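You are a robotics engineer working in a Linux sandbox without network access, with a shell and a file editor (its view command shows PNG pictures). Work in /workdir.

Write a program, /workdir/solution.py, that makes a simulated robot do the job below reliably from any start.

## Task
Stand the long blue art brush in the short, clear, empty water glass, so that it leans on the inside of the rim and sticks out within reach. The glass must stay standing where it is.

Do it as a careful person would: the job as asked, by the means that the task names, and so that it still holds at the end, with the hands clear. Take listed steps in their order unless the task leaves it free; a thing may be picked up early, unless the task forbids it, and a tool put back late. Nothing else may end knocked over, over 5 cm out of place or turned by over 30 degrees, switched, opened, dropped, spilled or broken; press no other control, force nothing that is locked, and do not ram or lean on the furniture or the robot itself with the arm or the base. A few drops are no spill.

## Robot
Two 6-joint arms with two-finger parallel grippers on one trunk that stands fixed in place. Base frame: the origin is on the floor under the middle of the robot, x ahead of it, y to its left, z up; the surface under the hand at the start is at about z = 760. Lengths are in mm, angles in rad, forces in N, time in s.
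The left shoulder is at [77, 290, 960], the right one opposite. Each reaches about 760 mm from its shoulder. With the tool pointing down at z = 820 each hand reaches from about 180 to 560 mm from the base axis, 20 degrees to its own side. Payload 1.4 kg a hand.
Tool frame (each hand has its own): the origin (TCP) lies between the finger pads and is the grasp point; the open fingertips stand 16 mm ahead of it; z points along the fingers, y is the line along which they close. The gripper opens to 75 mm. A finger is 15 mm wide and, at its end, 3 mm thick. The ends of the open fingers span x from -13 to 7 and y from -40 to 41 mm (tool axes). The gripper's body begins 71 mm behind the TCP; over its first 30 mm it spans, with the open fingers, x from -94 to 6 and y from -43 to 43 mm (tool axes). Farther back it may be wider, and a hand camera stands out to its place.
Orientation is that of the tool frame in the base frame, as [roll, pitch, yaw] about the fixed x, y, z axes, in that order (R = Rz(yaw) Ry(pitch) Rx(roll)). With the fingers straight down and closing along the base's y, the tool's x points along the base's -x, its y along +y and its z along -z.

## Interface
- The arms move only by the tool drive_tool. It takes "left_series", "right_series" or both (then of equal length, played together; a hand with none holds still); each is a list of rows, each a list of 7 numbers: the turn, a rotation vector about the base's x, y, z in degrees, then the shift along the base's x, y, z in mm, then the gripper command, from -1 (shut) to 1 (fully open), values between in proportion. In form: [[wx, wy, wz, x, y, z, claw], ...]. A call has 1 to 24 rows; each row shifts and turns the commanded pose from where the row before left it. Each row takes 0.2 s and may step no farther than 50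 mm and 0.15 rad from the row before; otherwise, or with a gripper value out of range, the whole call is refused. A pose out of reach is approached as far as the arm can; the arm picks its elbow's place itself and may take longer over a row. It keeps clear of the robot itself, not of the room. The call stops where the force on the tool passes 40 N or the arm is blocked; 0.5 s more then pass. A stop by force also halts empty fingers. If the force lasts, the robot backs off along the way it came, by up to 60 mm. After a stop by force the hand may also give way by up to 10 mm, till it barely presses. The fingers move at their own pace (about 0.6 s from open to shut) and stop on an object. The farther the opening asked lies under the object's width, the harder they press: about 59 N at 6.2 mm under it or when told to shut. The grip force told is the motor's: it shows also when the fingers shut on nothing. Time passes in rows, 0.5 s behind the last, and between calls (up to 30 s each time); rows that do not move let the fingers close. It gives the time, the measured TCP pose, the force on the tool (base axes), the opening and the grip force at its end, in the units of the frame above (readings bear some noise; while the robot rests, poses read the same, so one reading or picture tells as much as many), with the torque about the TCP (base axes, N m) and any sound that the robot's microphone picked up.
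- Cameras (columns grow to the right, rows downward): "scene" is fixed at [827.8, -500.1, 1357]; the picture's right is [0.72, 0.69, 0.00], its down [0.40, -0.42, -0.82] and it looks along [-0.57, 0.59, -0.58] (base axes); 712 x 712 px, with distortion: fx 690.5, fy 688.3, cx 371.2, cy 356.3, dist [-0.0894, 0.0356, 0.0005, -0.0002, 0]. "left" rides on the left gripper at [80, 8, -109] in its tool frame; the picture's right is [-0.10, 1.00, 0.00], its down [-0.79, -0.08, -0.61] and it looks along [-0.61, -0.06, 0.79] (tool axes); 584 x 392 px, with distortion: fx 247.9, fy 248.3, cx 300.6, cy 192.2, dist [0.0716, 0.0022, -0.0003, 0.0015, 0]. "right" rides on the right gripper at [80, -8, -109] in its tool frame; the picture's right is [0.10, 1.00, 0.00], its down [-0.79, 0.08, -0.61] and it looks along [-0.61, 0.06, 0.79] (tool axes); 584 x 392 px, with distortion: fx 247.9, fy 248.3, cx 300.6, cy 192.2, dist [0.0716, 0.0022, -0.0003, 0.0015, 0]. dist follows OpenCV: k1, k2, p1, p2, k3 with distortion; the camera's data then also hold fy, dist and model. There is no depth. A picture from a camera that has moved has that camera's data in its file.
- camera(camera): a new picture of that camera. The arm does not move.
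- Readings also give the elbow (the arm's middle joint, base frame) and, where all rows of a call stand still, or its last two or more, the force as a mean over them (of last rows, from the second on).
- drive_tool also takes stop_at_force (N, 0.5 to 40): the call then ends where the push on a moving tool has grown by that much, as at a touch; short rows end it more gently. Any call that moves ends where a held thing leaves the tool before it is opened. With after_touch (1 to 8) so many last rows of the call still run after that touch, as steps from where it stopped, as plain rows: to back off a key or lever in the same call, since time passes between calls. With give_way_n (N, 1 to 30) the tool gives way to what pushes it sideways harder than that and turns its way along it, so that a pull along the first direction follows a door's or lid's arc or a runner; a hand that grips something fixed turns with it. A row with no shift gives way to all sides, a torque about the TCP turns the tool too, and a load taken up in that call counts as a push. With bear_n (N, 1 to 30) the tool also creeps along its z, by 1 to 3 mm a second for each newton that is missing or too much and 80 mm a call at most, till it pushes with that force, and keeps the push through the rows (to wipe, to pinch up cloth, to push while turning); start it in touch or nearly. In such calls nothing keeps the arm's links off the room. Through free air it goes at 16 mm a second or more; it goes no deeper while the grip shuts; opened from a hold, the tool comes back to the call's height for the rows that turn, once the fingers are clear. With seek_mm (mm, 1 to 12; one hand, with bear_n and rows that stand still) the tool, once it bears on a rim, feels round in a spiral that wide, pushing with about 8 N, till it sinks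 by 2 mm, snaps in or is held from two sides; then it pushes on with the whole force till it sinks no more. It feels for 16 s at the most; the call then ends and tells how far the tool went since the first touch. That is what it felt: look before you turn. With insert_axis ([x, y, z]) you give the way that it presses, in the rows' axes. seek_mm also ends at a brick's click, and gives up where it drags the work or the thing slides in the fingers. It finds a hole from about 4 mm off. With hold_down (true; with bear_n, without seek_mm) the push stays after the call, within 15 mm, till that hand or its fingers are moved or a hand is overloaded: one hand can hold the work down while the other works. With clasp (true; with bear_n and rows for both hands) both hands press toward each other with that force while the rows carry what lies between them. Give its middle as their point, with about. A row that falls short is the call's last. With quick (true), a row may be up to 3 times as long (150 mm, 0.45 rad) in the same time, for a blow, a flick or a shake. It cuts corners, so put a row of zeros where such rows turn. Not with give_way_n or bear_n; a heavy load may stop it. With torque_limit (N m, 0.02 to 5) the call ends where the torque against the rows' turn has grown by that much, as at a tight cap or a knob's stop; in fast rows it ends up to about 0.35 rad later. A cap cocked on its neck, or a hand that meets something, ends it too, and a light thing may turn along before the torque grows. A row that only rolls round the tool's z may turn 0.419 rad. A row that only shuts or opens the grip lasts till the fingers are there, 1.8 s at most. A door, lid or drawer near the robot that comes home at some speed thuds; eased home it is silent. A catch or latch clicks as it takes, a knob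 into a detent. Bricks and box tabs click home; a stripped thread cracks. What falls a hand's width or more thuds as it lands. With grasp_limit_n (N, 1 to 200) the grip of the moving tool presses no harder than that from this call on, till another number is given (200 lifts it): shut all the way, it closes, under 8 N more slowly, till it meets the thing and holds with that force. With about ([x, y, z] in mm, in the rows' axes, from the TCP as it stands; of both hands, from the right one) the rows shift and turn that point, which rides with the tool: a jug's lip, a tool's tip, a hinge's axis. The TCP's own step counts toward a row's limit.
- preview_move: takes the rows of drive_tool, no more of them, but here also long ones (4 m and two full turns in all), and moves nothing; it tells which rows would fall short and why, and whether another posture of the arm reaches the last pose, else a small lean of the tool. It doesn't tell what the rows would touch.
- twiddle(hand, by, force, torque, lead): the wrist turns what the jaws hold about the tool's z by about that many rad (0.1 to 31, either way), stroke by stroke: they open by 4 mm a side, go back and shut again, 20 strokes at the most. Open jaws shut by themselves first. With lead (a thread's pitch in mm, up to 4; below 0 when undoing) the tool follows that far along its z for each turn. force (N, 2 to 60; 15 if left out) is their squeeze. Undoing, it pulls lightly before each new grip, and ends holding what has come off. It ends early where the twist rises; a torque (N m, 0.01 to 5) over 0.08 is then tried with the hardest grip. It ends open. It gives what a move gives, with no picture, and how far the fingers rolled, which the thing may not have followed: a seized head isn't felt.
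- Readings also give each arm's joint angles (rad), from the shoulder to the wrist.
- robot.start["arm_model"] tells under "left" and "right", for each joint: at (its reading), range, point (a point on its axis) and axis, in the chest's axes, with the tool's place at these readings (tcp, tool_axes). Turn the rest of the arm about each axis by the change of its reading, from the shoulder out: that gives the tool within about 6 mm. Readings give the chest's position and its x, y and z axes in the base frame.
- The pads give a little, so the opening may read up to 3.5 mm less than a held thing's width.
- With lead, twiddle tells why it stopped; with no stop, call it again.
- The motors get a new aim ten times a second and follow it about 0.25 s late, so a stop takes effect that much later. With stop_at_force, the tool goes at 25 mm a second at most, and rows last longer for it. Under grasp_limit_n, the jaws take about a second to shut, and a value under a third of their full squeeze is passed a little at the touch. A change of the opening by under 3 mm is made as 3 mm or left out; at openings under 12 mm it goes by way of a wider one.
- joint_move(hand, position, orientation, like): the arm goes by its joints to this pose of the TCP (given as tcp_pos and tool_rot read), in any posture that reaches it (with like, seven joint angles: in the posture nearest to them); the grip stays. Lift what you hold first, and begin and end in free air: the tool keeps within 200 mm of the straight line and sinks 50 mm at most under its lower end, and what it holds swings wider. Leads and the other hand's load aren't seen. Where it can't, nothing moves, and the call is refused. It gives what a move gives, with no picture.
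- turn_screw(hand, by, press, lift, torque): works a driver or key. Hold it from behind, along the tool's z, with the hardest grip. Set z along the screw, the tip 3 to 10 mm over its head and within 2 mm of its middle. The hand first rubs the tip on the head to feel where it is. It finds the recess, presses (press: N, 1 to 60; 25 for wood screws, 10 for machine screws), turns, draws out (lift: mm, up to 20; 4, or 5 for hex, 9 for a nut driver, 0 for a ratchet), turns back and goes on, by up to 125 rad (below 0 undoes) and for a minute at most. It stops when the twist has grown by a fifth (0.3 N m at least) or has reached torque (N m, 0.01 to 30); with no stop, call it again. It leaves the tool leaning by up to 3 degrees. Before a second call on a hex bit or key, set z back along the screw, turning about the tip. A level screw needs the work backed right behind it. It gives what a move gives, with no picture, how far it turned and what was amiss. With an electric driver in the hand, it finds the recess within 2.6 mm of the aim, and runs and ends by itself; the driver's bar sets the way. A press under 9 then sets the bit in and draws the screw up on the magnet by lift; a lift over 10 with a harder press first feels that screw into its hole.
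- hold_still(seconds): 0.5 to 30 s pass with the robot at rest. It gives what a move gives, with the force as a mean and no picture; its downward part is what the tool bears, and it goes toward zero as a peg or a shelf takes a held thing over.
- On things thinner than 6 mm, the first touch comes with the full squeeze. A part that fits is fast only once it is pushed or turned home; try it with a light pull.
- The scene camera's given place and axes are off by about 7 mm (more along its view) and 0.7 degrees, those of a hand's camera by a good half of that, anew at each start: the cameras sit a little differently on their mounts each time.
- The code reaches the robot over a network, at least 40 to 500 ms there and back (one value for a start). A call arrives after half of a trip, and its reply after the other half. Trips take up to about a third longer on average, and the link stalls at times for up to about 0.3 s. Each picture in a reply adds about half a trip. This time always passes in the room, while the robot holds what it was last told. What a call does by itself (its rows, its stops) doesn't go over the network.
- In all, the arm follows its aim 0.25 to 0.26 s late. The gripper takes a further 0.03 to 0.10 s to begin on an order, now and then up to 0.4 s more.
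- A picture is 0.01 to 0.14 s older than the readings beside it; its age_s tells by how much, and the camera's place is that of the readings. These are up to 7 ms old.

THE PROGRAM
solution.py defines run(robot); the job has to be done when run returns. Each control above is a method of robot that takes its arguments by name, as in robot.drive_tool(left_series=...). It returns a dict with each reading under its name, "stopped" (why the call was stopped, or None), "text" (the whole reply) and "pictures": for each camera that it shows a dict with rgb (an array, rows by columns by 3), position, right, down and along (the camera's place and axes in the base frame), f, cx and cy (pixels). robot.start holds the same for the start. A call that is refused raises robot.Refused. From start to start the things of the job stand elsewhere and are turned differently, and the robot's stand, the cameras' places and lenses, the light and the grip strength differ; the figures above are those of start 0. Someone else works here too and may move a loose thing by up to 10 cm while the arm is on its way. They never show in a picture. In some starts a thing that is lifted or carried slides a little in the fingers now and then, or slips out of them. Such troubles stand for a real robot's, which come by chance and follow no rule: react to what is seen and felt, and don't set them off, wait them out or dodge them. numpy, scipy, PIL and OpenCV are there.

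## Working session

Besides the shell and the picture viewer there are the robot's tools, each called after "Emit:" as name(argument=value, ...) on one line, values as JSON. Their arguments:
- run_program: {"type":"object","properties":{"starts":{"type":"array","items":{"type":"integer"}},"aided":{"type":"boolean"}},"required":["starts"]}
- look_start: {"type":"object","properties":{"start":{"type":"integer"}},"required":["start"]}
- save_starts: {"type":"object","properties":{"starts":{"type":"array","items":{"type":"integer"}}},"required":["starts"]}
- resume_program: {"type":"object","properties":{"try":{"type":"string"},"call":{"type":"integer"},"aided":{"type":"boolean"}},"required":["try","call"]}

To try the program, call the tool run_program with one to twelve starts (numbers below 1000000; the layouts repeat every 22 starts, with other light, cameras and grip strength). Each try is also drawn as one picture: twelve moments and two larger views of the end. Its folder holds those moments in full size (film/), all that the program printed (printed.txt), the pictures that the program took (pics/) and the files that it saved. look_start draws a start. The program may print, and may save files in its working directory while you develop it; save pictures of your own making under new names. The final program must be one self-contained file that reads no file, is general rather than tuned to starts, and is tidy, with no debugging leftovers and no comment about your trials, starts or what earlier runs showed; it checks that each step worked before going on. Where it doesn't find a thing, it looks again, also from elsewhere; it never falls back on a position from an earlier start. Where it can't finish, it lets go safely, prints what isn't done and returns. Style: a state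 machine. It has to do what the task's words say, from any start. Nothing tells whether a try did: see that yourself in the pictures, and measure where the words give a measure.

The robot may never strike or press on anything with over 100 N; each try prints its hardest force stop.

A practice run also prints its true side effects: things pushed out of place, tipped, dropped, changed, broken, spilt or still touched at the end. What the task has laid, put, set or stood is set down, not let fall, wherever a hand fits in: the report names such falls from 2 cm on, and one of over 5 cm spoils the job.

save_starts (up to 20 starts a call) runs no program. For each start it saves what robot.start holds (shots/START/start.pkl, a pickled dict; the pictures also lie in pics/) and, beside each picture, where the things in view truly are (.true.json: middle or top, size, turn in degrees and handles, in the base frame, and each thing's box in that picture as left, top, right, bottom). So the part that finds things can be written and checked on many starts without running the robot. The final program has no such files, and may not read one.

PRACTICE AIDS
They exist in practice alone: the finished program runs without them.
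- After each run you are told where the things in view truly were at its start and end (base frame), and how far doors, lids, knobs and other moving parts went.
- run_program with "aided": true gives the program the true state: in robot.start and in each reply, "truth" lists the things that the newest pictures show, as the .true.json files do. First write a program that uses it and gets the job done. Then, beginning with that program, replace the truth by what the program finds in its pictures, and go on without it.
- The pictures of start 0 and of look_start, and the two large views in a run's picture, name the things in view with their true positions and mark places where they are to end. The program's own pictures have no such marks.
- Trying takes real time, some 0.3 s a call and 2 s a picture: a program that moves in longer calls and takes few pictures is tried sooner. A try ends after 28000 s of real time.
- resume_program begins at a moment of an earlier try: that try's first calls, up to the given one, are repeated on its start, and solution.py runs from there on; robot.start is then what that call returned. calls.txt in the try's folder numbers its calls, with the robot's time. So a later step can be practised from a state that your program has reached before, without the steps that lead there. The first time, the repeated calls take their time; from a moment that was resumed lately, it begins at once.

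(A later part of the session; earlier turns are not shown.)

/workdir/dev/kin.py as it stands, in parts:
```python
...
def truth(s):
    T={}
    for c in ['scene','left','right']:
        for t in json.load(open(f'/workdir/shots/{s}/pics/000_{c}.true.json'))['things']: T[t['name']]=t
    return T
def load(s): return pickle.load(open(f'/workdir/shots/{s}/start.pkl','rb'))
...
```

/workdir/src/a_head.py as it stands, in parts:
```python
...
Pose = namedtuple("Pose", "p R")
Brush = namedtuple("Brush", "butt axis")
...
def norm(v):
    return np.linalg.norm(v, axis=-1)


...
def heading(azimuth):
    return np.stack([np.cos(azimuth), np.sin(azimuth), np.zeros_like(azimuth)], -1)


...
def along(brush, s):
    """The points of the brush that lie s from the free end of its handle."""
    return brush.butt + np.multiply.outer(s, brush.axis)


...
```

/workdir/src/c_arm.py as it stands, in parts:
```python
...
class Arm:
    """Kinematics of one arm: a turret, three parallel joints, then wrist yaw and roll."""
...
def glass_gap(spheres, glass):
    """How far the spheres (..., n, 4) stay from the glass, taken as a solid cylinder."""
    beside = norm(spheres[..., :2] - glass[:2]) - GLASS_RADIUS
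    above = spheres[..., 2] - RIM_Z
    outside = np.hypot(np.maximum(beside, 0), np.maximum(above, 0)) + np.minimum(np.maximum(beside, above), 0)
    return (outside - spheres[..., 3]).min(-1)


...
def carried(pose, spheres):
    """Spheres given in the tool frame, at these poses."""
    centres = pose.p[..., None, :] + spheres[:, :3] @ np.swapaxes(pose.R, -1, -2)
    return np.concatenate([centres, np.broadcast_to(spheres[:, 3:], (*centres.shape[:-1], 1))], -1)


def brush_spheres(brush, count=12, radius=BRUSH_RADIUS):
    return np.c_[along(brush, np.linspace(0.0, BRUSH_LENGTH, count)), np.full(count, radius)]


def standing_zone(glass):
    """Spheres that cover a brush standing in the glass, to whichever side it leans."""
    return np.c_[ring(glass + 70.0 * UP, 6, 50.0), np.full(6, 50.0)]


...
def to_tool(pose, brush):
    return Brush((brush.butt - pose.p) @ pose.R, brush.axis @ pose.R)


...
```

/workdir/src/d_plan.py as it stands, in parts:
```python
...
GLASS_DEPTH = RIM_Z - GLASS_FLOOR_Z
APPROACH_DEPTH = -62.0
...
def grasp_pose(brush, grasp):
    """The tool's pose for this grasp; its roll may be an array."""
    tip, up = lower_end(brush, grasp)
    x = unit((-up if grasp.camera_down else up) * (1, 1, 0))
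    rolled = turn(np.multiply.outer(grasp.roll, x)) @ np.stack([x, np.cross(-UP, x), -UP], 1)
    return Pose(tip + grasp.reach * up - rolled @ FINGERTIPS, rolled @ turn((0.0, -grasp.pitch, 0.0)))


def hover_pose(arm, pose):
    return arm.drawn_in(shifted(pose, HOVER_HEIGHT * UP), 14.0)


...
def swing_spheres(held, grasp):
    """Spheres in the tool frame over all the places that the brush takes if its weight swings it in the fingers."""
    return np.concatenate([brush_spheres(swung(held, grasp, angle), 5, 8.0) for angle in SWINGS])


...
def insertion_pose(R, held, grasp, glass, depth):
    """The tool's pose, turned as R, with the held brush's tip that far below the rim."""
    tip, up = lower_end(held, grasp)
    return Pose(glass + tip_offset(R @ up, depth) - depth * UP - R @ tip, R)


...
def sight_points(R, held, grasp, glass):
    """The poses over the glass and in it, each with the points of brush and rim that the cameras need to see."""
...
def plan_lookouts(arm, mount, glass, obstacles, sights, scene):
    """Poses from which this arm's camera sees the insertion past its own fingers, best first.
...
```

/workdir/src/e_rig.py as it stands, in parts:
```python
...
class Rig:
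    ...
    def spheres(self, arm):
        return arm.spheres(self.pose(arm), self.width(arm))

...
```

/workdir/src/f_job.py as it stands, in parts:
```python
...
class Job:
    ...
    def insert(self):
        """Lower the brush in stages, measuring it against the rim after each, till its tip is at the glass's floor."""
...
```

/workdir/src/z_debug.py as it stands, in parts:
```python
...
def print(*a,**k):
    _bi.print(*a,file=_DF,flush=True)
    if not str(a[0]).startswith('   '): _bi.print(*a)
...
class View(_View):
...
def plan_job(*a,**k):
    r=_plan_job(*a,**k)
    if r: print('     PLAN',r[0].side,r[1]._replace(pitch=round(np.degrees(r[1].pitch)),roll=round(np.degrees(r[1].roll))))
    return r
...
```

Emit:
run_program(starts=[6,15,4,10,7,17], aided=true)

```text
start 6: the program ran to its end; ended at 142 s after 91 calls; force stops 0; side effects: none; picture: runs/013_start6/film.png
truly, at the start (base frame, mm): art brush middle [482.0, 1.0, 765.0], turned -4.0 degrees; brush water glass middle [397.0, -212.0, 815.0], turned -32.0 degrees; yellow blending tool middle [357.0, -435.0, 796.0], turned -135.0 degrees; pink dye pad lid middle [483.0, -351.0, 778.0], turned -111.0 degrees; coral dye pad lid middle [468.0, -389.0, 778.0], turned -111.0 degrees; pink dye ink pad middle [483.0, -351.0, 773.0], turned -111.0 degrees; coral dye ink pad middle [468.0, -389.0, 773.0], turned -111.0 degrees; pink blending tool middle [407.0, -484.0, 796.0], turned -135.0 degrees; wooden stamp middle [269.0, -488.0, 772.0], turned -127.0 degrees; wooden stamp middle [325.0, -523.0, 772.0], turned -141.0 degrees; yellow pigment pad lid middle [567.0, -451.0, 815.0], turned -164.0 degrees; yellow pigment ink pad middle [567.0, -451.0, 809.0], turned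 -164.0 degrees; white blending tool middle [458.0, -532.0, 796.0], turned -135.0 degrees; orange card flap middle [608.0, -290.0, 768.0], turned to -0.0 degrees (shut 0.0, open 178.0); red pigment ink pad middle [569.0, -450.0, 791.0], turned -159.0 degrees; green pigment ink pad middle [569.0, -446.0, 773.0], turned -157.0 degrees
truly, at the end (base frame, mm): art brush middle [423.0, -203.0, 869.0], turned 24.0 degrees; water jar top [397.0, -212.0, 769.0], turned -32.0 degrees; coral dye pad lid middle [468.0, -389.0, 778.0], turned -111.0 degrees; yellow blending tool middle [357.0, -435.0, 796.0], turned -135.0 degrees; pink dye pad lid middle [483.0, -351.0, 778.0], turned -111.0 degrees; pink blending tool middle [407.0, -484.0, 796.0], turned -135.0 degrees; pink dye ink pad middle [483.0, -351.0, 773.0], turned -111.0 degrees; yellow pigment pad lid middle [567.0, -451.0, 815.0], turned -164.0 degrees; yellow pigment ink pad middle [567.0, -451.0, 809.0], turned -164.0 degrees; brush water glass middle [397.0, -212.0, 815.0], turned -32.0 degrees; red pigment pad lid middle [569.0, -450.0, 797.0], turned -159.0 degrees; white blending tool middle [458.0, -532.0, 796.0], turned -135.0 degrees; red pigment ink pad middle [569.0, -450.0, 791.0], turned -159.0 degrees; green pigment pad lid middle [569.0, -446.0, 779.0], turned -157.0 degrees; green pigment ink pad middle [569.0, -446.0, 773.0], turned -157.0 degrees; wooden stamp middle [325.0, -523.0, 772.0], turned -141.0 degrees
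truly, parts that move: orange card flap turns from 0 (shut) to 178 (open) degrees: -0 at the start, -0 to -0 on the way, -0 at the end; dragonfly greeting card front turns from 0 (shut) to 178 (open) degrees: -0 at the start, -0 to -0 on the way, -0 at the end; leaf folder flap turns from 0 (shut) to 178 (open) degrees: -0 at the start, -0 to -0 on the way, -0 at the end; flower folder flap turns from 0 (shut) to 178 (open) degrees: -0 at the start, -0 to -0 on the way, -0 at the end; pale pink greeting card front turns from 0 (shut) to 178 (open) degrees: -0 at the start, -0 to -0 on the way, -0 at the end; punch lever turns from 0 (shut) to 15 (open) degrees: -0 at the start, -0 to -0 on the way, -0 at the end
MODE 1
survey
plan
post_lookout
approach
descend
  the brush is not under the hand
step_back
survey
plan
post_lookout
approach
descend
pinch
carry
aim
replan
  the brush can't be put into the glass as it is held
put_back
step_back
survey
plan
post_lookout
approach
descend
pinch
carry
aim
insert
release
verify
finish
Done: the brush stands in the glass and leans on the rim.

start 15: the program ran to its end; ended at 127 s after 85 calls; force stops 0; side effects: none; picture: runs/013_start15/film.png
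truly, at the start (base frame, mm): art brush middle [532.0, 144.0, 765.0], turned -13.0 degrees; water jar top [422.0, -37.0, 769.0], turned 78.0 degrees; brush water glass middle [422.0, -37.0, 815.0], turned 78.0 degrees; pink dye pad lid middle [483.0, -280.0, 778.0], turned -111.0 degrees; yellow blending tool middle [357.0, -364.0, 796.0], turned -135.0 degrees; pink dye ink pad middle [483.0, -280.0, 773.0], turned -111.0 degrees; coral dye pad lid middle [468.0, -318.0, 778.0], turned -111.0 degrees; coral dye ink pad middle [468.0, -318.0, 773.0], turned -111.0 degrees; pink blending tool middle [407.0, -414.0, 796.0], turned -135.0 degrees; wooden stamp middle [269.0, -417.0, 772.0], turned -127.0 degrees; orange card flap middle [608.0, -219.0, 768.0], turned to -0.0 degrees (shut 0.0, open 178.0); wooden stamp middle [325.0, -453.0, 772.0], turned -141.0 degrees; yellow pigment pad lid middle [567.0, -380.0, 815.0], turned -164.0 degrees; yellow pigment ink pad middle [567.0, -380.0, 809.0], turned -164.0 degrees; orange greeting card middle [629.0, -258.0, 767.0], turned -156.0 degrees; red pigment pad lid middle [569.0, -379.0, 797.0], turned -159.0 degrees
truly, at the end (base frame, mm): art brush middle [398.0, -26.0, 868.0], turned -24.0 degrees; water jar top [422.0, -37.0, 769.0], turned 78.0 degrees; pink dye pad lid middle [483.0, -280.0, 778.0], turned -111.0 degrees; pink dye ink pad middle [483.0, -280.0, 773.0], turned -111.0 degrees; orange card flap middle [608.0, -219.0, 768.0], turned to -0.0 degrees (shut 0.0, open 178.0); coral dye pad lid middle [468.0, -318.0, 778.0], turned -111.0 degrees; brush water glass middle [422.0, -37.0, 815.0], turned 78.0 degrees; yellow pigment pad lid middle [567.0, -380.0, 815.0], turned -164.0 degrees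; coral dye ink pad middle [468.0, -318.0, 773.0], turned -111.0 degrees; orange greeting card middle [629.0, -258.0, 767.0], turned -156.0 degrees; yellow pigment ink pad middle [567.0, -380.0, 809.0], turned -164.0 degrees; red pigment pad lid middle [569.0, -379.0, 797.0], turned -159.0 degrees; red pigment ink pad middle [569.0, -379.0, 791.0], turned -159.0 degrees; green pigment pad lid middle [569.0, -375.0, 779.0], turned -157.0 degrees; green pigment ink pad middle [569.0, -375.0, 773.0], turned -157.0 degrees; glass craft mat middle [702.0, -210.0, 763.0], turned -135.0 degrees
truly, parts that move: orange card flap turns from 0 (shut) to 178 (open) degrees: -0 at the start, -0 to -0 on the way, -0 at the end; pale pink greeting card front turns from 0 (shut) to 178 (open) degrees: -0 at the start, -0 to -0 on the way, -0 at the end; dragonfly greeting card front turns from 0 (shut) to 178 (open) degrees: -0 at the start, -0 to -0 on the way, -0 at the end; leaf folder flap turns from 0 (shut) to 178 (open) degrees: -0 at the start, -0 to -0 on the way, -0 at the end; flower folder flap turns from 0 (shut) to 178 (open) degrees: -0 at the start, -0 to -0 on the way, -0 at the end
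MODE 1
survey
plan
post_lookout
approach
descend
  the brush is not under the hand
step_back
survey
plan
post_lookout
approach
descend
pinch
carry
aim
replan
  the brush can't be put into the glass as it is held
put_back
step_back
survey
plan
post_lookout
approach
descend
pinch
carry
aim
insert
release
verify
finish
Done: the brush stands in the glass and leans on the rim.

start 4: the program ran to its end; ended at 73 s after 52 calls; force stops 0; side effects: none; picture: runs/013_start4/film.png
truly, at the start (base frame, mm): art brush middle [623.0, 62.0, 765.0], turned 161.0 degrees; water jar top [536.0, -97.0, 769.0], turned 60.0 degrees; brush water glass middle [536.0, -97.0, 815.0], turned 60.0 degrees; yellow blending tool middle [393.0, -399.0, 796.0], turned -135.0 degrees; pink dye pad lid middle [518.0, -315.0, 778.0], turned -111.0 degrees; pink dye ink pad middle [518.0, -315.0, 773.0], turned -111.0 degrees; coral dye pad lid middle [504.0, -353.0, 778.0], turned -111.0 degrees; coral dye ink pad middle [504.0, -353.0, 773.0], turned -111.0 degrees; wooden stamp middle [304.0, -452.0, 772.0], turned -127.0 degrees; pink blending tool middle [442.0, -449.0, 796.0], turned -135.0 degrees; wooden stamp middle [361.0, -488.0, 772.0], turned -141.0 degrees; orange card flap middle [643.0, -255.0, 768.0], turned to -0.0 degrees (shut 0.0, open 178.0); yellow pigment pad lid middle [602.0, -415.0, 815.0], turned -164.0 degrees; yellow pigment ink pad middle [602.0, -415.0, 809.0], turned -164.0 degrees; white blending tool middle [494.0, -496.0, 796.0], turned -135.0 degrees; orange greeting card middle [664.0, -293.0, 767.0], turned -156.0 degrees
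truly, at the end (base frame, mm): art brush middle [526.0, -72.0, 869.0], turned 112.0 degrees; water jar top [536.0, -97.0, 769.0], turned 60.0 degrees; pink dye pad lid middle [518.0, -315.0, 778.0], turned -111.0 degrees; yellow pigment pad lid middle [602.0, -415.0, 815.0], turned -164.0 degrees; pink dye ink pad middle [518.0, -315.0, 773.0], turned -111.0 degrees; coral dye pad lid middle [504.0, -353.0, 778.0], turned -111.0 degrees; yellow pigment ink pad middle [602.0, -415.0, 809.0], turned -164.0 degrees; brush water glass middle [536.0, -97.0, 815.0], turned 60.0 degrees; coral dye ink pad middle [504.0, -353.0, 773.0], turned -111.0 degrees; orange card flap middle [643.0, -255.0, 768.0], turned to -0.0 degrees (shut 0.0, open 178.0); red pigment pad lid middle [604.0, -414.0, 797.0], turned -159.0 degrees; red pigment ink pad middle [604.0, -414.0, 791.0], turned -159.0 degrees; orange greeting card middle [664.0, -293.0, 767.0], turned -156.0 degrees; green pigment pad lid middle [605.0, -411.0, 779.0], turned -157.0 degrees; green pigment ink pad middle [605.0, -411.0, 773.0], turned -157.0 degrees; yellow blending tool middle [393.0, -399.0, 796.0], turned -135.0 degrees
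truly, parts that move: orange card flap turns from 0 (shut) to 178 (open) degrees: -0 at the start, -0 to -0 on the way, -0 at the end; pale pink greeting card front turns from 0 (shut) to 178 (open) degrees: -0 at the start, -0 to -0 on the way, -0 at the end; leaf folder flap turns from 0 (shut) to 178 (open) degrees: -0 at the start, -0 to -0 on the way, -0 at the end; dragonfly greeting card front turns from 0 (shut) to 178 (open) degrees: -0 at the start, -0 to -0 on the way, -0 at the end; flower folder flap turns from 0 (shut) to 178 (open) degrees: -0 at the start, -0 to -0 on the way, -0 at the end
MODE 0
survey
plan
post_lookout
approach
descend
pinch
carry
  the glass has moved
replan
post_lookout
carry
aim
insert
release
verify
finish
Done: the brush stands in the glass and leans on the rim.

start 10: the program ran to its end; ended at 80 s after 49 calls; force stops 0; side effects: none; picture: runs/013_start10/film.png
truly, at the start (base frame, mm): art brush middle [506.0, 103.0, 765.0], turned -79.0 degrees; water jar top [386.0, -115.0, 769.0], turned -49.0 degrees; brush water glass middle [386.0, -115.0, 815.0], turned -49.0 degrees; yellow blending tool middle [357.0, -364.0, 796.0], turned -135.0 degrees; pink dye pad lid middle [483.0, -280.0, 778.0], turned -111.0 degrees; pink dye ink pad middle [483.0, -280.0, 773.0], turned -111.0 degrees; coral dye pad lid middle [468.0, -318.0, 778.0], turned -111.0 degrees; coral dye ink pad middle [468.0, -318.0, 773.0], turned -111.0 degrees; pink blending tool middle [407.0, -414.0, 796.0], turned -135.0 degrees; wooden stamp middle [269.0, -417.0, 772.0], turned -127.0 degrees; orange card flap middle [608.0, -219.0, 768.0], turned to -0.0 degrees (shut 0.0, open 178.0); wooden stamp middle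 [325.0, -453.0, 772.0], turned -141.0 degrees; yellow pigment pad lid middle [567.0, -380.0, 815.0], turned -164.0 degrees; yellow pigment ink pad middle [567.0, -380.0, 809.0], turned -164.0 degrees; red pigment pad lid middle [569.0, -379.0, 797.0], turned -159.0 degrees; red pigment ink pad middle [569.0, -379.0, 791.0], turned -159.0 degrees
truly, at the end (base frame, mm): art brush middle [359.0, -116.0, 868.0], turned 179.0 degrees; water jar top [386.0, -115.0, 769.0], turned -49.0 degrees; pink dye pad lid middle [483.0, -280.0, 778.0], turned -111.0 degrees; pink dye ink pad middle [483.0, -280.0, 773.0], turned -111.0 degrees; yellow pigment pad lid middle [567.0, -380.0, 815.0], turned -164.0 degrees; coral dye pad lid middle [468.0, -318.0, 778.0], turned -111.0 degrees; yellow pigment ink pad middle [567.0, -380.0, 809.0], turned -164.0 degrees; coral dye ink pad middle [468.0, -318.0, 773.0], turned -111.0 degrees; red pigment pad lid middle [569.0, -379.0, 797.0], turned -159.0 degrees; orange card flap middle [608.0, -219.0, 768.0], turned to -0.0 degrees (shut 0.0, open 178.0); red pigment ink pad middle [569.0, -379.0, 791.0], turned -159.0 degrees; brush water glass middle [386.0, -115.0, 815.0], turned -49.0 degrees; orange greeting card middle [629.0, -258.0, 767.0], turned -156.0 degrees; green pigment pad lid middle [569.0, -375.0, 779.0], turned -157.0 degrees; green pigment ink pad middle [569.0, -375.0, 773.0], turned -157.0 degrees; yellow blending tool middle [357.0, -364.0, 796.0], turned -135.0 degrees
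truly, parts that move: orange card flap turns from 0 (shut) to 178 (open) degrees: -0 at the start, -0 to -0 on the way, -0 at the end; dragonfly greeting card front turns from 0 (shut) to 178 (open) degrees: -0 at the start, -0 to -0 on the way, -0 at the end; leaf folder flap turns from 0 (shut) to 178 (open) degrees: -0 at the start, -0 to -0 on the way, -0 at the end; flower folder flap turns from 0 (shut) to 178 (open) degrees: -0 at the start, -0 to -0 on the way, -0 at the end; pale pink greeting card front turns from 0 (shut) to 178 (open) degrees: -0 at the start, -0 to -0 on the way, -0 at the end
MODE 0
survey
plan
post_lookout
approach
descend
pinch
carry
  the glass has moved
replan
post_lookout
carry
aim
insert
release
verify
finish
Done: the brush stands in the glass and leans on the rim.

start 7: the program ran to its end; ended at 69 s after 42 calls; force stops 0; side effects: none; picture: runs/013_start7/film.png
truly, at the start (base frame, mm): art brush middle [421.0, 107.0, 765.0], turned 51.0 degrees; water jar top [371.0, -42.0, 769.0], turned 37.0 degrees; brush water glass middle [371.0, -42.0, 815.0], turned 37.0 degrees; pink dye pad lid middle [412.0, -280.0, 778.0], turned -111.0 degrees; pink dye ink pad middle [412.0, -280.0, 773.0], turned -111.0 degrees; coral dye pad lid middle [397.0, -318.0, 778.0], turned -111.0 degrees; coral dye ink pad middle [397.0, -318.0, 773.0], turned -111.0 degrees; yellow blending tool middle [286.0, -364.0, 796.0], turned -135.0 degrees; orange card flap middle [537.0, -219.0, 768.0], turned to -0.0 degrees (shut 0.0, open 178.0); orange greeting card middle [558.0, -258.0, 767.0], turned -156.0 degrees; pink blending tool middle [336.0, -414.0, 796.0], turned -135.0 degrees; yellow pigment pad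 lid middle [496.0, -380.0, 815.0], turned -164.0 degrees; yellow pigment ink pad middle [496.0, -380.0, 809.0], turned -164.0 degrees; red pigment pad lid middle [498.0, -379.0, 797.0], turned -159.0 degrees; red pigment ink pad middle [498.0, -379.0, 791.0], turned -159.0 degrees; green pigment pad lid middle [499.0, -375.0, 779.0], turned -157.0 degrees
truly, at the end (base frame, mm): art brush middle [424.0, 106.0, 765.0], turned 52.0 degrees; water jar top [371.0, -42.0, 769.0], turned 37.0 degrees; brush water glass middle [371.0, -42.0, 815.0], turned 37.0 degrees; orange card flap middle [537.0, -219.0, 768.0], turned to -0.0 degrees (shut 0.0, open 178.0); pink dye pad lid middle [412.0, -280.0, 778.0], turned -111.0 degrees; pink dye ink pad middle [412.0, -280.0, 773.0], turned -111.0 degrees; glass craft mat middle [631.0, -210.0, 763.0], turned -135.0 degrees; dragonfly greeting card front middle [669.0, -175.0, 771.0], turned to -0.0 degrees (shut 0.0, open 178.0); dragonfly greeting card middle [668.0, -175.0, 769.0], turned -130.0 degrees; flower folder flap middle [773.0, -60.0, 774.0], turned to -0.0 degrees (shut 0.0, open 178.0); flower embossing folder middle [773.0, -60.0, 772.0], turned -113.0 degrees; leaf folder flap middle [775.0, -12.0, 769.0], turned to -0.0 degrees (shut 0.0, open 178.0); leaf embossing folder middle [775.0, -12.0, 767.0], turned -104.0 degrees; flower folder sleeve middle [803.0, -72.0, 773.0], turned -113.0 degrees; leaf folder sleeve middle [806.0, -20.0, 768.0], turned -104.0 degrees
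truly, parts that move: orange card flap turns from 0 (shut) to 178 (open) degrees: -0 at the start, -0 to -0 on the way, -0 at the end; pale pink greeting card front turns from 0 (shut) to 178 (open) degrees: -0 at the start, -0 to -0 on the way, -0 at the end; dragonfly greeting card front turns from 0 (shut) to 178 (open) degrees: -0 at the start, -0 to -0 on the way, -0 at the end; flower folder flap turns from 0 (shut) to 178 (open) degrees: -0 at the start, -0 to -0 on the way, -0 at the end; leaf folder flap turns from 0 (shut) to 178 (open) degrees: -0 at the start, -0 to -0 on the way, -0 at the end; peach card blank front turns from 0 (shut) to 178 (open) degrees: 2.4 at the start, 2.4 to 2.4 on the way, 2.4 at the end
MODE 2
survey
plan
post_lookout
approach
descend
pinch
carry
aim
insert
release
give_up
Not done: the brush is not known to stand in the glass; INJECTED.

start 17: the program ran to its end; ended at 96 s after 74 calls; force stops 0; side effects: none; picture: runs/013_start17/film.png
truly, at the start (base frame, mm): art brush middle [465.0, 101.0, 765.0], turned -18.0 degrees; water jar top [395.0, 8.0, 769.0], turned 151.0 degrees; brush water glass middle [395.0, 8.0, 815.0], turned 151.0 degrees; pink dye pad lid middle [447.0, -245.0, 778.0], turned -111.0 degrees; pink dye ink pad middle [447.0, -245.0, 773.0], turned -111.0 degrees; yellow blending tool middle [322.0, -329.0, 796.0], turned -135.0 degrees; coral dye pad lid middle [433.0, -283.0, 778.0], turned -111.0 degrees; coral dye ink pad middle [433.0, -283.0, 773.0], turned -111.0 degrees; pink blending tool middle [371.0, -378.0, 796.0], turned -135.0 degrees; wooden stamp middle [233.0, -382.0, 772.0], turned -127.0 degrees; orange card flap middle [573.0, -184.0, 768.0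], turned to -0.0 degrees (shut 0.0, open 178.0); yellow pigment pad lid middle [531.0, -345.0, 815.0], turned -164.0 degrees; yellow pigment ink pad middle [531.0, -345.0, 809.0], turned -164.0 degrees; wooden stamp middle [290.0, -417.0, 772.0], turned -141.0 degrees; red pigment pad lid middle [533.0, -344.0, 797.0], turned -159.0 degrees; red pigment ink pad middle [533.0, -344.0, 791.0], turned -159.0 degrees
truly, at the end (base frame, mm): art brush middle [378.0, -13.0, 869.0], turned -124.0 degrees; water jar top [395.0, 8.0, 769.0], turned 151.0 degrees; yellow blending tool middle [322.0, -329.0, 796.0], turned -135.0 degrees; coral dye pad lid middle [433.0, -283.0, 778.0], turned -111.0 degrees; pink dye pad lid middle [447.0, -245.0, 778.0], turned -111.0 degrees; coral dye ink pad middle [433.0, -283.0, 773.0], turned -111.0 degrees; pink blending tool middle [371.0, -378.0, 796.0], turned -135.0 degrees; pink dye ink pad middle [447.0, -245.0, 773.0], turned -111.0 degrees; yellow pigment pad lid middle [531.0, -345.0, 815.0], turned -164.0 degrees; yellow pigment ink pad middle [531.0, -345.0, 809.0], turned -164.0 degrees; white blending tool middle [423.0, -426.0, 796.0], turned -135.0 degrees; red pigment ink pad middle [533.0, -344.0, 791.0], turned -159.0 degrees; green pigment pad lid middle [534.0, -340.0, 779.0], turned -157.0 degrees; wooden stamp middle [290.0, -417.0, 772.0], turned -141.0 degrees; wooden stamp middle [233.0, -382.0, 772.0], turned -127.0 degrees; green pigment ink pad middle [534.0, -340.0, 773.0], turned -157.0 degrees
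truly, parts that move: orange card flap turns from 0 (shut) to 178 (open) degrees: -0 at the start, -0 to -0 on the way, -0 at the end; dragonfly greeting card front turns from 0 (shut) to 178 (open) degrees: -0 at the start, -0 to -0 on the way, -0 at the end; pale pink greeting card front turns from 0 (shut) to 178 (open) degrees: -0 at the start, -0 to -0 on the way, -0 at the end; leaf folder flap turns from 0 (shut) to 178 (open) degrees: -0 at the start, -0 to -0 on the way, -0 at the end; flower folder flap turns from 0 (shut) to 178 (open) degrees: -0 at the start, -0 to -0 on the way, -0 at the end; peach card blank front turns from 0 (shut) to 178 (open) degrees: 2.4 at the start, 2.4 to 2.4 on the way, 2.4 at the end; punch lever turns from 0 (shut) to 15 (open) degrees: -0 at the start, -0 to -0 on the way, -0 at the end
MODE 0
survey
plan
post_lookout
approach
descend
pinch
carry
  the glass has moved
replan
post_lookout
carry
aim
insert
release
verify
  the brush was not seen standing in the glass
survey
  the brush was not found on the table
give_up
Not done: the brush is not known to stand in the glass; the brush was not found on the table.
```

```bash
cd /workdir && cat > dev/t_plan2.py <<'EOF'
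import sys,time;sys.path.insert(0,'dev')
from kin import truth,load
exec(''.join(open(f'src/{n}.py').read() for n in('a_head','b_vision','c_arm','d_plan')))
np.set_printoptions(precision=0,suppress=True,linewidth=170)
rng=np.random.default_rng(int(sys.argv[1]))
n=bad=0
for s in list(range(22))*2:
    st=load(s);T=truth(s)
    arms=[Arm(h,st) for h in('left','right')]
    P0={a:Pose(np.array(st[a.side+'_tcp_pos']),Rotation.from_euler('xyz',st[a.side+'_tool_rot']).as_matrix()) for a in arms}
    G=np.array(T['brush water glass']['centre']);G[2]=870
    b=T['art brush']
    while True:
        u=heading(np.radians(b['yaw']+rng.uniform(-25,25)));B=Brush(np.array(b['centre'])+heading(rng.uniform(0,7))*rng.uniform(40,100)-u*112.5,u)
        if glass_gap(brush_spheres(B),G)>15: break
    eye=st['pictures']['scene']['position']
    r=plan_job(arms,B,G,eye,Counter());n+=1
    if r is None: bad+=1;print(s,'NONE',G,along(B,112.),np.degrees(np.arctan2(u[1],u[0])).round(),glass_gap(brush_spheres(B),G).round());continue
    arm,g,R=r
    pose=grasp_pose(B,g);held=to_tool(pose,B)
    fin=insertion_pose(R,held,g,G,GLASS_DEPTH);ent=insertion_pose(R,held,g,G,APPROACH_DEPTH)
    other=arms[1] if arm is arms[0] else arms[0]
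    c=st['pictures'][other.side];P=P0[other]
    mount=Pose((c['position']-P.p)@P.R,P.R.T@np.stack([c['right'],c['down'],c['along']],1))
    sights=[(arm.spheres(p,9.),pts) for p,pts in sight_points(R,held,g,G)]
    obs=[arm.spheres(p,34.) for p in (ent,fin,pose,hover_pose(arm,pose),P0[arm])]+[standing_zone(G),carried(ent,swing_spheres(held,g))]
    L=plan_lookouts(other,mount,G,np.concatenate(obs),sights,View(st['pictures']['scene'],np.concatenate([a.spheres(P0[a],75.) for a in arms])))
    if len(L)<4: bad+=not L;print(s,'LOOKOUTS',len(L),arm.side,g[:3],fin.p,G,pose.p)
print(n,bad)
EOF
nproc; for i in 1 2 3 4; do OMP_NUM_THREADS=1 OPENBLAS_NUM_THREADS=1 python3 dev/t_plan2.py $i > /tmp/p$i.txt 2>&1 & done; wait; cat /tmp/p[1-4].txt
python3 - <<'EOF'
import re,glob,numpy as np,os
for d in sorted(glob.glob('/workdir/runs/0*')):
    f=d+('/debug.txt' if os.path.exists(d+'/debug.txt') else '/printed.txt')
    t=open(f).read()
    P=[(np.array(eval(m[0])),float(m[1])) for m in re.findall(r'TRUE (\[.*?\]) (-?[\d.]+) ',t.split('\npinch')[0])]
    if P and np.linalg.norm(P[-1][0]-P[0][0])>20: print(d[-12:],(P[-1][0]-P[0][0])[:2],P[-1][1]-P[0][1],end=' | ')
EOF
```

```text
2
44 0
9 NONE [429. -40. 870.] [702. 105. 765.] 71.0 200.0
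44 1
44 0
44 0
/005_start14 [-22. -96.] 0.0 | /006_start10 [74. -2.] 13.0 | s/006_start2 [-86. -39.] -3.0 | s/006_start3 [ 0. 82.] -8.0 | s/006_start7 [ 55. -20.] -10.0 | /008_start16 [87. 34.] -19.0 | /008_start24 [ 68. -44.] 17.0 | s/009_start0 [-39. -50.] -9.0 | s/009_start4 [-64.  31.] -1.0 | s/009_start7 [60. -4.] -5.0 | /010_start53 [-58.  33.] 9.0 | 011_start111 [69. 54.] -23.0 | 011_start112 [-29.  69.] -10.0 | 011_start114 [52. 73.] -19.0 | 011_start116 [-39. -73.] -13.0 | /013_start15 [62. -7.] 1.0 | s/013_start6 [-38. -87.] -19.0 | 
```

```bash
cd /workdir && cat dev/build.sh && dev/build.sh && wc -l solution.py src/*.py && cat src/a_head.py src/b_vision.py
```

```text
#!/bin/bash
cd /workdir
cat src/a_head.py src/b_vision.py src/c_arm.py src/d_plan.py src/e_rig.py src/f_job.py > solution.py
[ "$1" = dbg ] && cat src/z_debug.py >> solution.py
python3 -c "import ast;ast.parse(open('solution.py').read())"; wc -l solution.py
1487 solution.py
  1487 solution.py
    91 src/a_head.py
   335 src/b_vision.py
   165 src/c_arm.py
   258 src/d_plan.py
   112 src/e_rig.py
   526 src/f_job.py
    67 src/z_debug.py
    34 src/z_fault.py
    31 src/z_fault2.py
  3106 total
"""Stand the blue art brush in the water glass, leaning on the inside of the rim.

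One hand pinches the brush off the table and sets it into the glass. The other
hand lends its camera, so that two views measure the brush against the rim.
Lengths are in mm and angles in rad, in the base frame unless a name says otherwise.
"""
from collections import Counter, namedtuple
from contextlib import suppress
from functools import lru_cache
from itertools import chain, combinations, product

import cv2
import numpy as np
from scipy.optimize import least_squares
from scipy.spatial.transform import Rotation, Slerp

UP = np.array([0.0, 0.0, 1.0])
TABLE_Z = 760.0
WORK_AREA = ((170.0, 800.0), (-400.0, 420.0))

BRUSH_LENGTH = 225.0
HANDLE_LENGTH = 166.0
HANDLE_ENDS = (0.0, HANDLE_LENGTH)
FERRULE_LENGTH = 31.0
BRUSH_RADIUS = 4.5
LYING_Z = TABLE_Z + BRUSH_RADIUS

RIM_Z = TABLE_Z + 110.0
RIM_RADIUS = 34.7
GLASS_RADIUS = 36.0
GLASS_FLOOR_Z = TABLE_Z + 9.0
GLASS_FLOOR_RADIUS = 28.0

Pose = namedtuple("Pose", "p R")
Brush = namedtuple("Brush", "butt axis")
Brush.__doc__ = "The free end of the handle, and the direction from there to the bristles."


# ---------------------------------------------------------------- geometry

def norm(v):
    return np.linalg.norm(v, axis=-1)


def unit(v):
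    return v / np.maximum(norm(v), 1e-9)[..., None]


def limited(v, most):
    return v * min(1.0, most / max(norm(v), 1e-9))


def turn(rotvec):
    return Rotation.from_rotvec(rotvec).as_matrix()


def rotvec_between(R0, R1):
    return Rotation.from_matrix(R1 @ np.swapaxes(R0, -1, -2)).as_rotvec()


def angle_between(a, b):
    return np.arccos(np.clip(np.sum(unit(a) * unit(b), -1), -1.0, 1.0))


def heading(azimuth):
    return np.stack([np.cos(azimuth), np.sin(azimuth), np.zeros_like(azimuth)], -1)


def grid(*axes):
    return np.array(list(product(*axes)), float).T


def along(brush, s):
    """The points of the brush that lie s from the free end of its handle."""
    return brush.butt + np.multiply.outer(s, brush.axis)


def ring(centre, count=48, radius=RIM_RADIUS):
    return centre[..., None, :] + radius * heading(np.arange(count) * 2 * np.pi / count)


def sight_gap(eye, points, spheres):
    """How far the sight lines from eye to points (..., n, 3) clear the spheres (..., m, 4)."""
    line = points - eye[..., None, :]
    centres = spheres[..., :3] - eye[..., None, :]
    length = norm(line)[..., None]
    ahead = (line / length) @ np.swapaxes(centres, -1, -2)
    nearest = np.clip(ahead, 0.0, length)
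    square = np.sum(centres ** 2, -1)[..., None, :] - 2 * ahead * nearest + nearest ** 2
    return (np.sqrt(np.maximum(square, 0.0)) - spheres[..., None, :, 3]).min(-1)


# ------------------------------------------------------------------ vision

BrushSighting = namedtuple("BrushSighting", "normal span ends marks strength")
BrushSighting.__doc__ = """The plane through the camera that holds the brush, the stretch of the handle that
shows, the rays to the ends of that stretch, which of them are the handle's own ends, and the blue seen (pixels)."""
RimSighting = namedtuple("RimSighting", "eye normals ring cover")
RimSighting.__doc__ = """The camera's place, the outward normals of planes through it that touch the rim,
the rim's points as this camera would have them, and the share of the rim that was seen."""
Sighting = namedtuple("Sighting", "view handle rim")
Doubt = namedtuple("Doubt", "place direction glass")


class View:
    """One picture with its camera and the robot parts (as spheres) that may hide things in it."""

    RIDGE_DIRECTIONS = 8

    def __init__(self, picture, robot_spheres, wrist=None):
        self.origin = np.array(picture["position"], float)
        self.axes = np.stack([picture["right"], picture["down"], picture["along"]], 1).astype(float)
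        self.focal = np.array([picture["f"], picture.get("fy", picture["f"])], float)
        self.middle = np.array([picture["cx"], picture["cy"]], float)
        self.dist = np.array(picture.get("dist", np.zeros(5)), float)
        self.spheres = robot_spheres
        self.on_hand = wrist is not None
        self.pivot = wrist if self.on_hand else self.origin
        rgb = np.asarray(picture["rgb"], np.float32)
        self.size = np.array(rgb.shape[1::-1])
        self.grey = np.log(cv2.GaussianBlur(rgb.mean(2), (0, 0), 0.6) + 25.0)
        tone = np.log(cv2.GaussianBlur(rgb, (0, 0), 0.6) + 14.0)
        white = (self.grey > np.percentile(self.grey, 70)) & (np.ptp(tone, axis=2) < 0.3)
        if white.sum() > 500:
            tone -= np.median(tone[white], 0)
        red, green, blue = np.moveaxis(tone, 2, 0)
        self.blue = np.maximum(np.minimum(blue - red, 1.7 * (blue - green)) - 0.06, 0.0)
        self.brown = red - blue
        self._ridges = None

    def project(self, points):
        local = (points - self.origin) @ self.axes
        depth = np.maximum(local[..., 2], 1e-3)
        x, y = local[..., 0] / depth, local[..., 1] / depth
        r2 = x * x + y * y
        k1, k2, p1, p2, k3 = self.dist
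        gain = 1 + r2 * (k1 + r2 * (k2 + r2 * k3))
        bent = np.stack([x * gain + 2 * p1 * x * y + p2 * (r2 + 2 * x * x),
                         y * gain + 2 * p2 * x * y + p1 * (r2 + 2 * y * y)], -1)
        return np.where(r2[..., None] < 3.0, bent * self.focal + self.middle, -1e3)

    def rays(self, pixels):
        matrix = np.array([[self.focal[0], 0, self.middle[0]], [0, self.focal[1], self.middle[1]], [0, 0, 1]])
        flat = cv2.undistortPoints(pixels.reshape(-1, 1, 2).astype(float), matrix, self.dist)[:, 0]
        return unit(np.c_[flat, np.ones(len(flat))] @ self.axes.T)

    def frames(self, points, border=2.0):
        pixels = self.project(points)
        return np.all((pixels > border) & (pixels < self.size - 1 - border), -1)

    def shows(self, points, margin=0.0):
        return self.frames(points) & (sight_gap(self.origin, points, self.spheres) > margin)

    @staticmethod
    def sample(layer, pixels, border=cv2.BORDER_CONSTANT):
        return cv2.remap(layer, pixels.astype(np.float32), None, cv2.INTER_LINEAR, borderMode=border)

    def pixel_size(self, point):
        return norm(point - self.origin) / self.focal[0]

    @property
    def ridges(self):
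        """For each direction across a line, how much each pixel looks like a thin dark line (0 to 1)."""
        if self._ridges is None:
            pixels = np.stack(np.meshgrid(*map(np.arange, self.size)), -1)
            layers = []
            for across in heading(np.arange(self.RIDGE_DIRECTIONS) * np.pi / self.RIDGE_DIRECTIONS)[:, :2]:
                flanks = [self.sample(self.grey, pixels + side * across, cv2.BORDER_REPLICATE) for side in (-2.5, 2.5)]
                lengthwise = across[::-1] * (1.5, -1.5)
                depth = np.minimum(*flanks) - self.grey
                depth = np.minimum.reduce([self.sample(depth, pixels + k * lengthwise) for k in (-1, 0, 1)])
                layers.append(cv2.dilate(np.clip((depth - 0.02) / 0.08, 0, 1), np.ones((3, 3), np.uint8)))
            self._ridges = np.stack(layers)
        return self._ridges


def ring_normals(pixels):
    tangent = np.roll(pixels, -1, -2) - np.roll(pixels, 1, -2)
    return unit(tangent[..., ::-1] * (1.0, -1.0))


def score_rings(view, rings):
    """The share of each ring (n, points, 3) that runs along a thin dark line."""
    pixels = view.project(rings)
    across = ring_normals(pixels)
    layer = np.rint(np.arctan2(across[..., 1], across[..., 0]) * view.RIDGE_DIRECTIONS / np.pi).astype(int)
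    inside = np.all((pixels >= 0) & (pixels <= view.size - 1), -1)
    column, row = np.moveaxis(np.rint(pixels * inside[..., None]).astype(int), -1, 0)
    return (view.ridges[layer % view.RIDGE_DIRECTIONS, row, column] * inside).mean(-1)


def trace_rim(view, guess):
    """Follow the dark line near the ring guess (points, 3); None unless it is a clean ellipse."""
    pixels = view.project(guess)
    across = ring_normals(pixels)
    phase = np.arange(len(guess)) * 2 * np.pi / len(guess)
    basis = np.stack([np.ones_like(phase), np.cos(phase), np.sin(phase), np.cos(2 * phase), np.sin(2 * phase)], 1)
    step, flank = 0.25, 10
    offset = np.zeros(len(guess))
    for reach in (4.0, 2.0, 1.25):
        steps = np.arange(-reach - flank * step, reach + flank * step + 0.01, step)
        spots = pixels[:, None] + (offset[:, None] + steps)[..., None] * across[:, None]
        profile = view.sample(view.grey, spots, cv2.BORDER_REPLICATE)
        left, centre, right = profile[:, :-2 * flank], profile[:, flank:-flank], profile[:, 2 * flank:]
        peak = ((left + right) / 2 - centre).argmax(1)
        clear = (np.minimum(left, right) - centre)[np.arange(len(peak)), peak] > 0.05
        found = offset + steps[flank:-flank][peak]
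        for spread in (2.0, 1.0, 0.6, 0.6):
            weight = clear / (1 + ((found - offset) / spread) ** 2) ** 2
            offset = basis @ np.linalg.solve(basis.T @ (basis * weight[:, None]) + 0.05 * np.eye(5),
                                             basis.T @ (weight * found))
    good = clear & (np.abs(found - offset) < 0.7)
    if good.mean() < 0.4:
        return None
    spots, curve = pixels + found[:, None] * across, pixels + offset[:, None] * across
    tangents = ring_normals(curve)[:, ::-1] * (1.0, -1.0)
    normals = unit(np.cross(view.rays(spots - tangents), view.rays(spots + tangents)))
    normals *= np.sign(normals @ (view.origin - guess.mean(0)))[:, None]
    traced = view.origin + view.rays(curve) * norm(guess - view.origin)[:, None]
    return RimSighting(view.origin, normals[good], traced, good.mean())


def best_rim(view, rings, tries=4):
    """Trace the best few of these rings that lie apart, and keep the most complete."""
    scores = np.concatenate([score_rings(view, part[:, ::2]) for part in np.array_split(rings, 1 + len(rings) // 8000)])
    centres = rings[:, ::len(rings[0]) // 2].mean(1)
    traced = []
    for _ in range(tries):
        best = scores.argmax()
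        if scores[best] < 0.3:
            break
        traced.append(trace_rim(view, rings[best]))
        scores[norm(centres - centres[best]) < 8.0] = 0.0
    return max(filter(None, traced), key=lambda rim: rim.cover, default=None)


def see_rim(view, glass):
    """The rim near where it is expected, allowing for the camera's own error."""
    sight = unit(glass - view.origin)
    side = unit(np.cross(sight, UP))
    swing = np.arange(-1.0, 1.001, 0.05) * 0.17 if view.on_hand else np.arange(-1.0, 1.001, 0.1) * 0.03
    a, b, scale = grid(swing, swing, (0.92, 0.96, 1.0, 1.04, 1.08) if view.on_hand else (1.0,))
    turns = turn(a[:, None] * side + b[:, None] * np.cross(sight, side))
    rings = ring(view.origin + scale[:, None] * (glass - view.origin), 64) - view.origin
    return best_rim(view, rings @ np.swapaxes(turns, 1, 2) + view.origin)


def search_rim(view):
    """The rim anywhere in the work area; more of it has to show than where it is expected."""
    levels, farthest, least = ((-30.0, -15.0, 0.0, 15.0, 30.0), 480.0, 0.62) if view.on_hand else ((0.0,), np.inf, 0.48)
    centres = grid(np.arange(*WORK_AREA[0], 3.0), np.arange(*WORK_AREA[1], 3.0), RIM_Z + np.array(levels)).T
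    centres = centres[view.frames(centres, 10.0) & (norm(centres - view.origin) < farthest)]
    rim = best_rim(view, ring(centres, 64).astype(np.float32), 8) if len(centres) else None
    return rim if rim and rim.cover > least else None


def rim_centre(rim):
    """Where this sighting alone puts the middle of the rim."""
    return np.r_[rim.ring.mean(0)[:2], RIM_Z]


def rim_shift(before, after):
    """How far the glass went between two sightings from the same place."""
    rays = np.array([before.ring.mean(0), after.ring.mean(0)]) - before.eye
    return np.diff(rays / rays[:, 2:], axis=0)[0] * (RIM_Z - before.eye[2])


def see_brush(view, guess, band, slack):
    """The blue handle within band of the guess; the blue's ends count as the handle's within slack of them."""
    side = unit(np.cross(guess.axis, along(guess, HANDLE_LENGTH / 2) - view.origin))
    s = np.arange(-60.0, HANDLE_LENGTH + 60.0)
    t = np.arange(-band - 15.0, band + 15.01, 0.5)
    strip = view.sample(view.blue, view.project(along(guess, s)[:, None] + t[:, None] * side))
    strip = cv2.morphologyEx(strip, cv2.MORPH_TOPHAT, np.ones((1, 41), np.uint8))

    share = s / HANDLE_LENGTH
    starts, ends = grid(*[np.arange(-band, band + 0.1, 1.5)] * 2)
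    lines = starts[:, None] + np.outer(ends - starts, share)
    columns = np.clip(np.rint((lines - t[0]) * 2).astype(int), 0, len(t) - 1)
    smooth = cv2.blur(np.minimum(strip, 0.5), (9, 1))
    line = lines[smooth[np.arange(len(s)), columns].sum(1).argmax()]

    for _ in range(3):
        apart = np.abs(t - line[:, None])
        core = np.where(apart < 2.5, strip, 0.0).max(1)
        level = np.median(np.sort(core)[-40:])
        if level < 0.2:
            return None
        weight = np.where(apart < 8.0, np.minimum(strip, 0.6 * level), 0.0) ** 2
        middle = weight @ t / (weight.sum(1) + 1e-9)
        rows = core > 0.3 * level
        trust = rows / (1 + (middle - line) ** 2)
        line = np.polyval(np.polyfit(s, middle, 1, w=trust), s)
    rows &= np.abs(middle - line) < 2.0

    edges = np.flatnonzero(np.diff(np.r_[0, cv2.medianBlur(rows.astype(np.uint8)[:, None], 5)[:, 0], 0]))
    runs = [(first, last - 1) for first, last in edges.reshape(-1, 2) if last - first >= 10]
    seen = sum(last - first + 1 for first, last in runs)
    if seen < 35:
        return None
    first, last = runs[0][0], runs[-1][1]
    last -= np.argmax(core[last::-1] > 0.5 * np.median(core[max(first, last - 12):last + 1]))
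    points = along(guess, s) + line[:, None] * side
    normal = unit(np.cross(points[first] - view.origin, points[last] - view.origin))

    marks = set()
    for row, place in zip((first, last), HANDLE_ENDS):
        around = points[np.clip([row - 5, row, row + 5], 0, len(s) - 1)]
        if abs(s[row] - place) < slack and view.shows(around, 1.0 if view.on_hand else 6.0).all():
            marks.add(place)
    ends = points[[first, last]]
    strength = norm(np.subtract(*view.project(ends))) * seen / (last - first + 1)
    return BrushSighting(normal, np.clip(s[[first, last]], *HANDLE_ENDS), unit(ends - view.origin), marks, strength)


def search_brush(view):
    """The brush lying anywhere in the work area, as (brush, sighting), or None."""
    cell = 1.5
    xs, ys = (np.arange(low - 110.0, high + 110.0, cell) for low, high in WORK_AREA)
    plane = np.stack([*np.meshgrid(xs, ys), np.full((len(ys), len(xs)), LYING_Z)], -1)
    blue = view.sample(view.blue, view.project(plane))
    thin = cv2.morphologyEx(blue, cv2.MORPH_TOPHAT, cv2.getStructuringElement(cv2.MORPH_ELLIPSE, (15, 15)))
    mask = cv2.morphologyEx((thin > 0.16).astype(np.uint8), cv2.MORPH_CLOSE, np.ones((3, 3), np.uint8))
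    count, labels, stats, _ = cv2.connectedComponentsWithStats(mask)
    best, best_score = None, 0.0
    for label in range(1, count):
        if not 100 < stats[label, cv2.CC_STAT_AREA] < 1600:
            continue
        blob = plane[labels == label]
        centre = blob.mean(0)
        _, spread, directions = np.linalg.svd(blob - centre, full_matrices=False)
        if spread[0] < 7 * spread[1]:
            continue
        for axis in (directions[0], -directions[0]):
            s = (blob - centre) @ axis
            length = np.ptp(s)
            if not 85.0 < length < 1.25 * HANDLE_LENGTH:
                continue
            for butt in (s.min(), s.max() - HANDLE_LENGTH):
                brush = Brush(centre + butt * axis, axis)
                score = likeness(view, brush) * min(length, HANDLE_LENGTH) / HANDLE_LENGTH
                if score > max(best_score, 0.35):
                    sighting = see_brush(view, brush, 8.0, 35.0)
                    if sighting and sighting.marks:
                        best, best_score = (brush, sighting), score
    return best


def likeness(view, brush):
    """How well a lying brush fits the picture: a blue handle that thickens toward brown bristles (0 to 1)."""
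    s = np.arange(0.0, BRUSH_LENGTH, 2.0)
    points = along(brush, s)
    pixels = view.project(points[:, None] + np.arange(-12.0, 12.1)[:, None] * np.cross(brush.axis, UP))
    blue, brown = view.sample(view.blue, pixels), view.sample(view.brown, pixels)
    shown = view.shows(points)
    handle = shown & (s < HANDLE_LENGTH)
    if handle.sum() < 35:
        return 0.0
    filled = np.mean(blue[handle, 9:16].max(1) > 0.12)
    taper = np.corrcoef(np.minimum(s[handle], 130.0), blue[handle].sum(1) + 1e-6 * s[handle])[0, 1]
    bristles = shown & (np.abs(s - HANDLE_LENGTH - FERRULE_LENGTH - 12.0) < 9.0)
    tuft = np.clip(np.mean(brown[bristles, 9:16].max(1)) / 0.45, 0, 1) if bristles.any() else 0.5
    return filled * (0.6 * max(taper, 0.0) + 0.4 * tuft)


class Fit:
    """Brush, glass and each camera's own error, fitted together to the sightings.

    The guesses count for as much as doubt says. The brush is a lying one
    unless anchor tells at which point along it the guess is surest.
    """

    def __init__(self, sightings, brush, glass, doubt, anchor=None):
        self.sightings, self.guess, self.glass_guess, self.doubt = sightings, brush, glass, doubt
        self.lying = anchor is None
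        self.anchor = BRUSH_LENGTH / 2 if self.lying else anchor
        solved = least_squares(self.errors, np.zeros(8 + 6 * len(sightings)), method="lm")
        self.brush, self.glass, self.corrections = self.unpack(solved.x)
        self.cost, self.misfit = solved.cost, np.abs(solved.fun).max()

    def unpack(self, x):
        axis = unit(self.guess.axis + x[3:6])
        brush = Brush(along(self.guess, self.anchor) + x[:3] - self.anchor * axis, axis)
        corrections = [(turn(part[:3]), part[3:]) for part in x[8:].reshape(-1, 6)]
        return brush, self.glass_guess + np.r_[x[6:8], 0.0], corrections

    def errors(self, x):
        brush, glass, corrections = self.unpack(x)
        errors = [x[:3] / self.doubt.place, x[3:6] / self.doubt.direction, x[6:8] / self.doubt.glass]
        if self.lying:
            errors.append([(along(brush, self.anchor)[2] - LYING_Z) / 2.0, brush.axis[2] / 0.015])
        for (view, handle, rim), (R, shift), part in zip(self.sightings, corrections, x[8:].reshape(-1, 6)):
            errors += [part[:3] / (0.05 if view.on_hand else 0.009), part[3:] / 6.0]
            eye = view.pivot + R @ (view.origin - view.pivot) + shift
            if handle:
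                normal = R @ handle.normal
                stretch = along(brush, handle.span)
                errors.append((stretch - eye) @ normal / (0.3 + 0.4 * view.pixel_size(stretch)))
                for place, ray, outward in zip(HANDLE_ENDS, handle.ends, (1.0, -1.0)):
                    end = along(brush, place)
                    unseen = outward * (end - eye) @ np.cross(R @ ray, normal) / (0.7 + view.pixel_size(end))
                    errors.append([min(unseen, 0.4 * unseen if place in handle.marks else 0.0)])
            if rim:
                normals = rim.normals @ R.T
                errors.append((normals @ (glass - eye) + RIM_RADIUS * norm(normals[:, :2])) / view.pixel_size(glass))
        return np.concatenate(errors)

    def brush_as_read(self, index):
        """The brush in the frame in which the hand of this view reads its pose."""
        (R, shift), pivot = self.corrections[index], self.sightings[index].view.pivot
        return Brush(pivot + R.T @ (self.brush.butt - pivot - shift), R.T @ self.brush.axis)


def agreeing_fit(sightings, *guesses):
    """The fit that takes as many of the blue's ends for the handle's as agree; None if the lines themselves don't."""
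    marks = [(index, end) for index, each in enumerate(sightings) for end in each.handle.marks]

    def fit_with(kept):
        return Fit([each._replace(handle=each.handle._replace(marks={end for at, end in kept if at == index}))
                    for index, each in enumerate(sightings)], *guesses)

    for count in range(len(marks), -1, -1):
        fit = min(map(fit_with, combinations(marks, count)), key=lambda each: each.cost)
        if fit.misfit < 4.0:
            return fit
    return None
```

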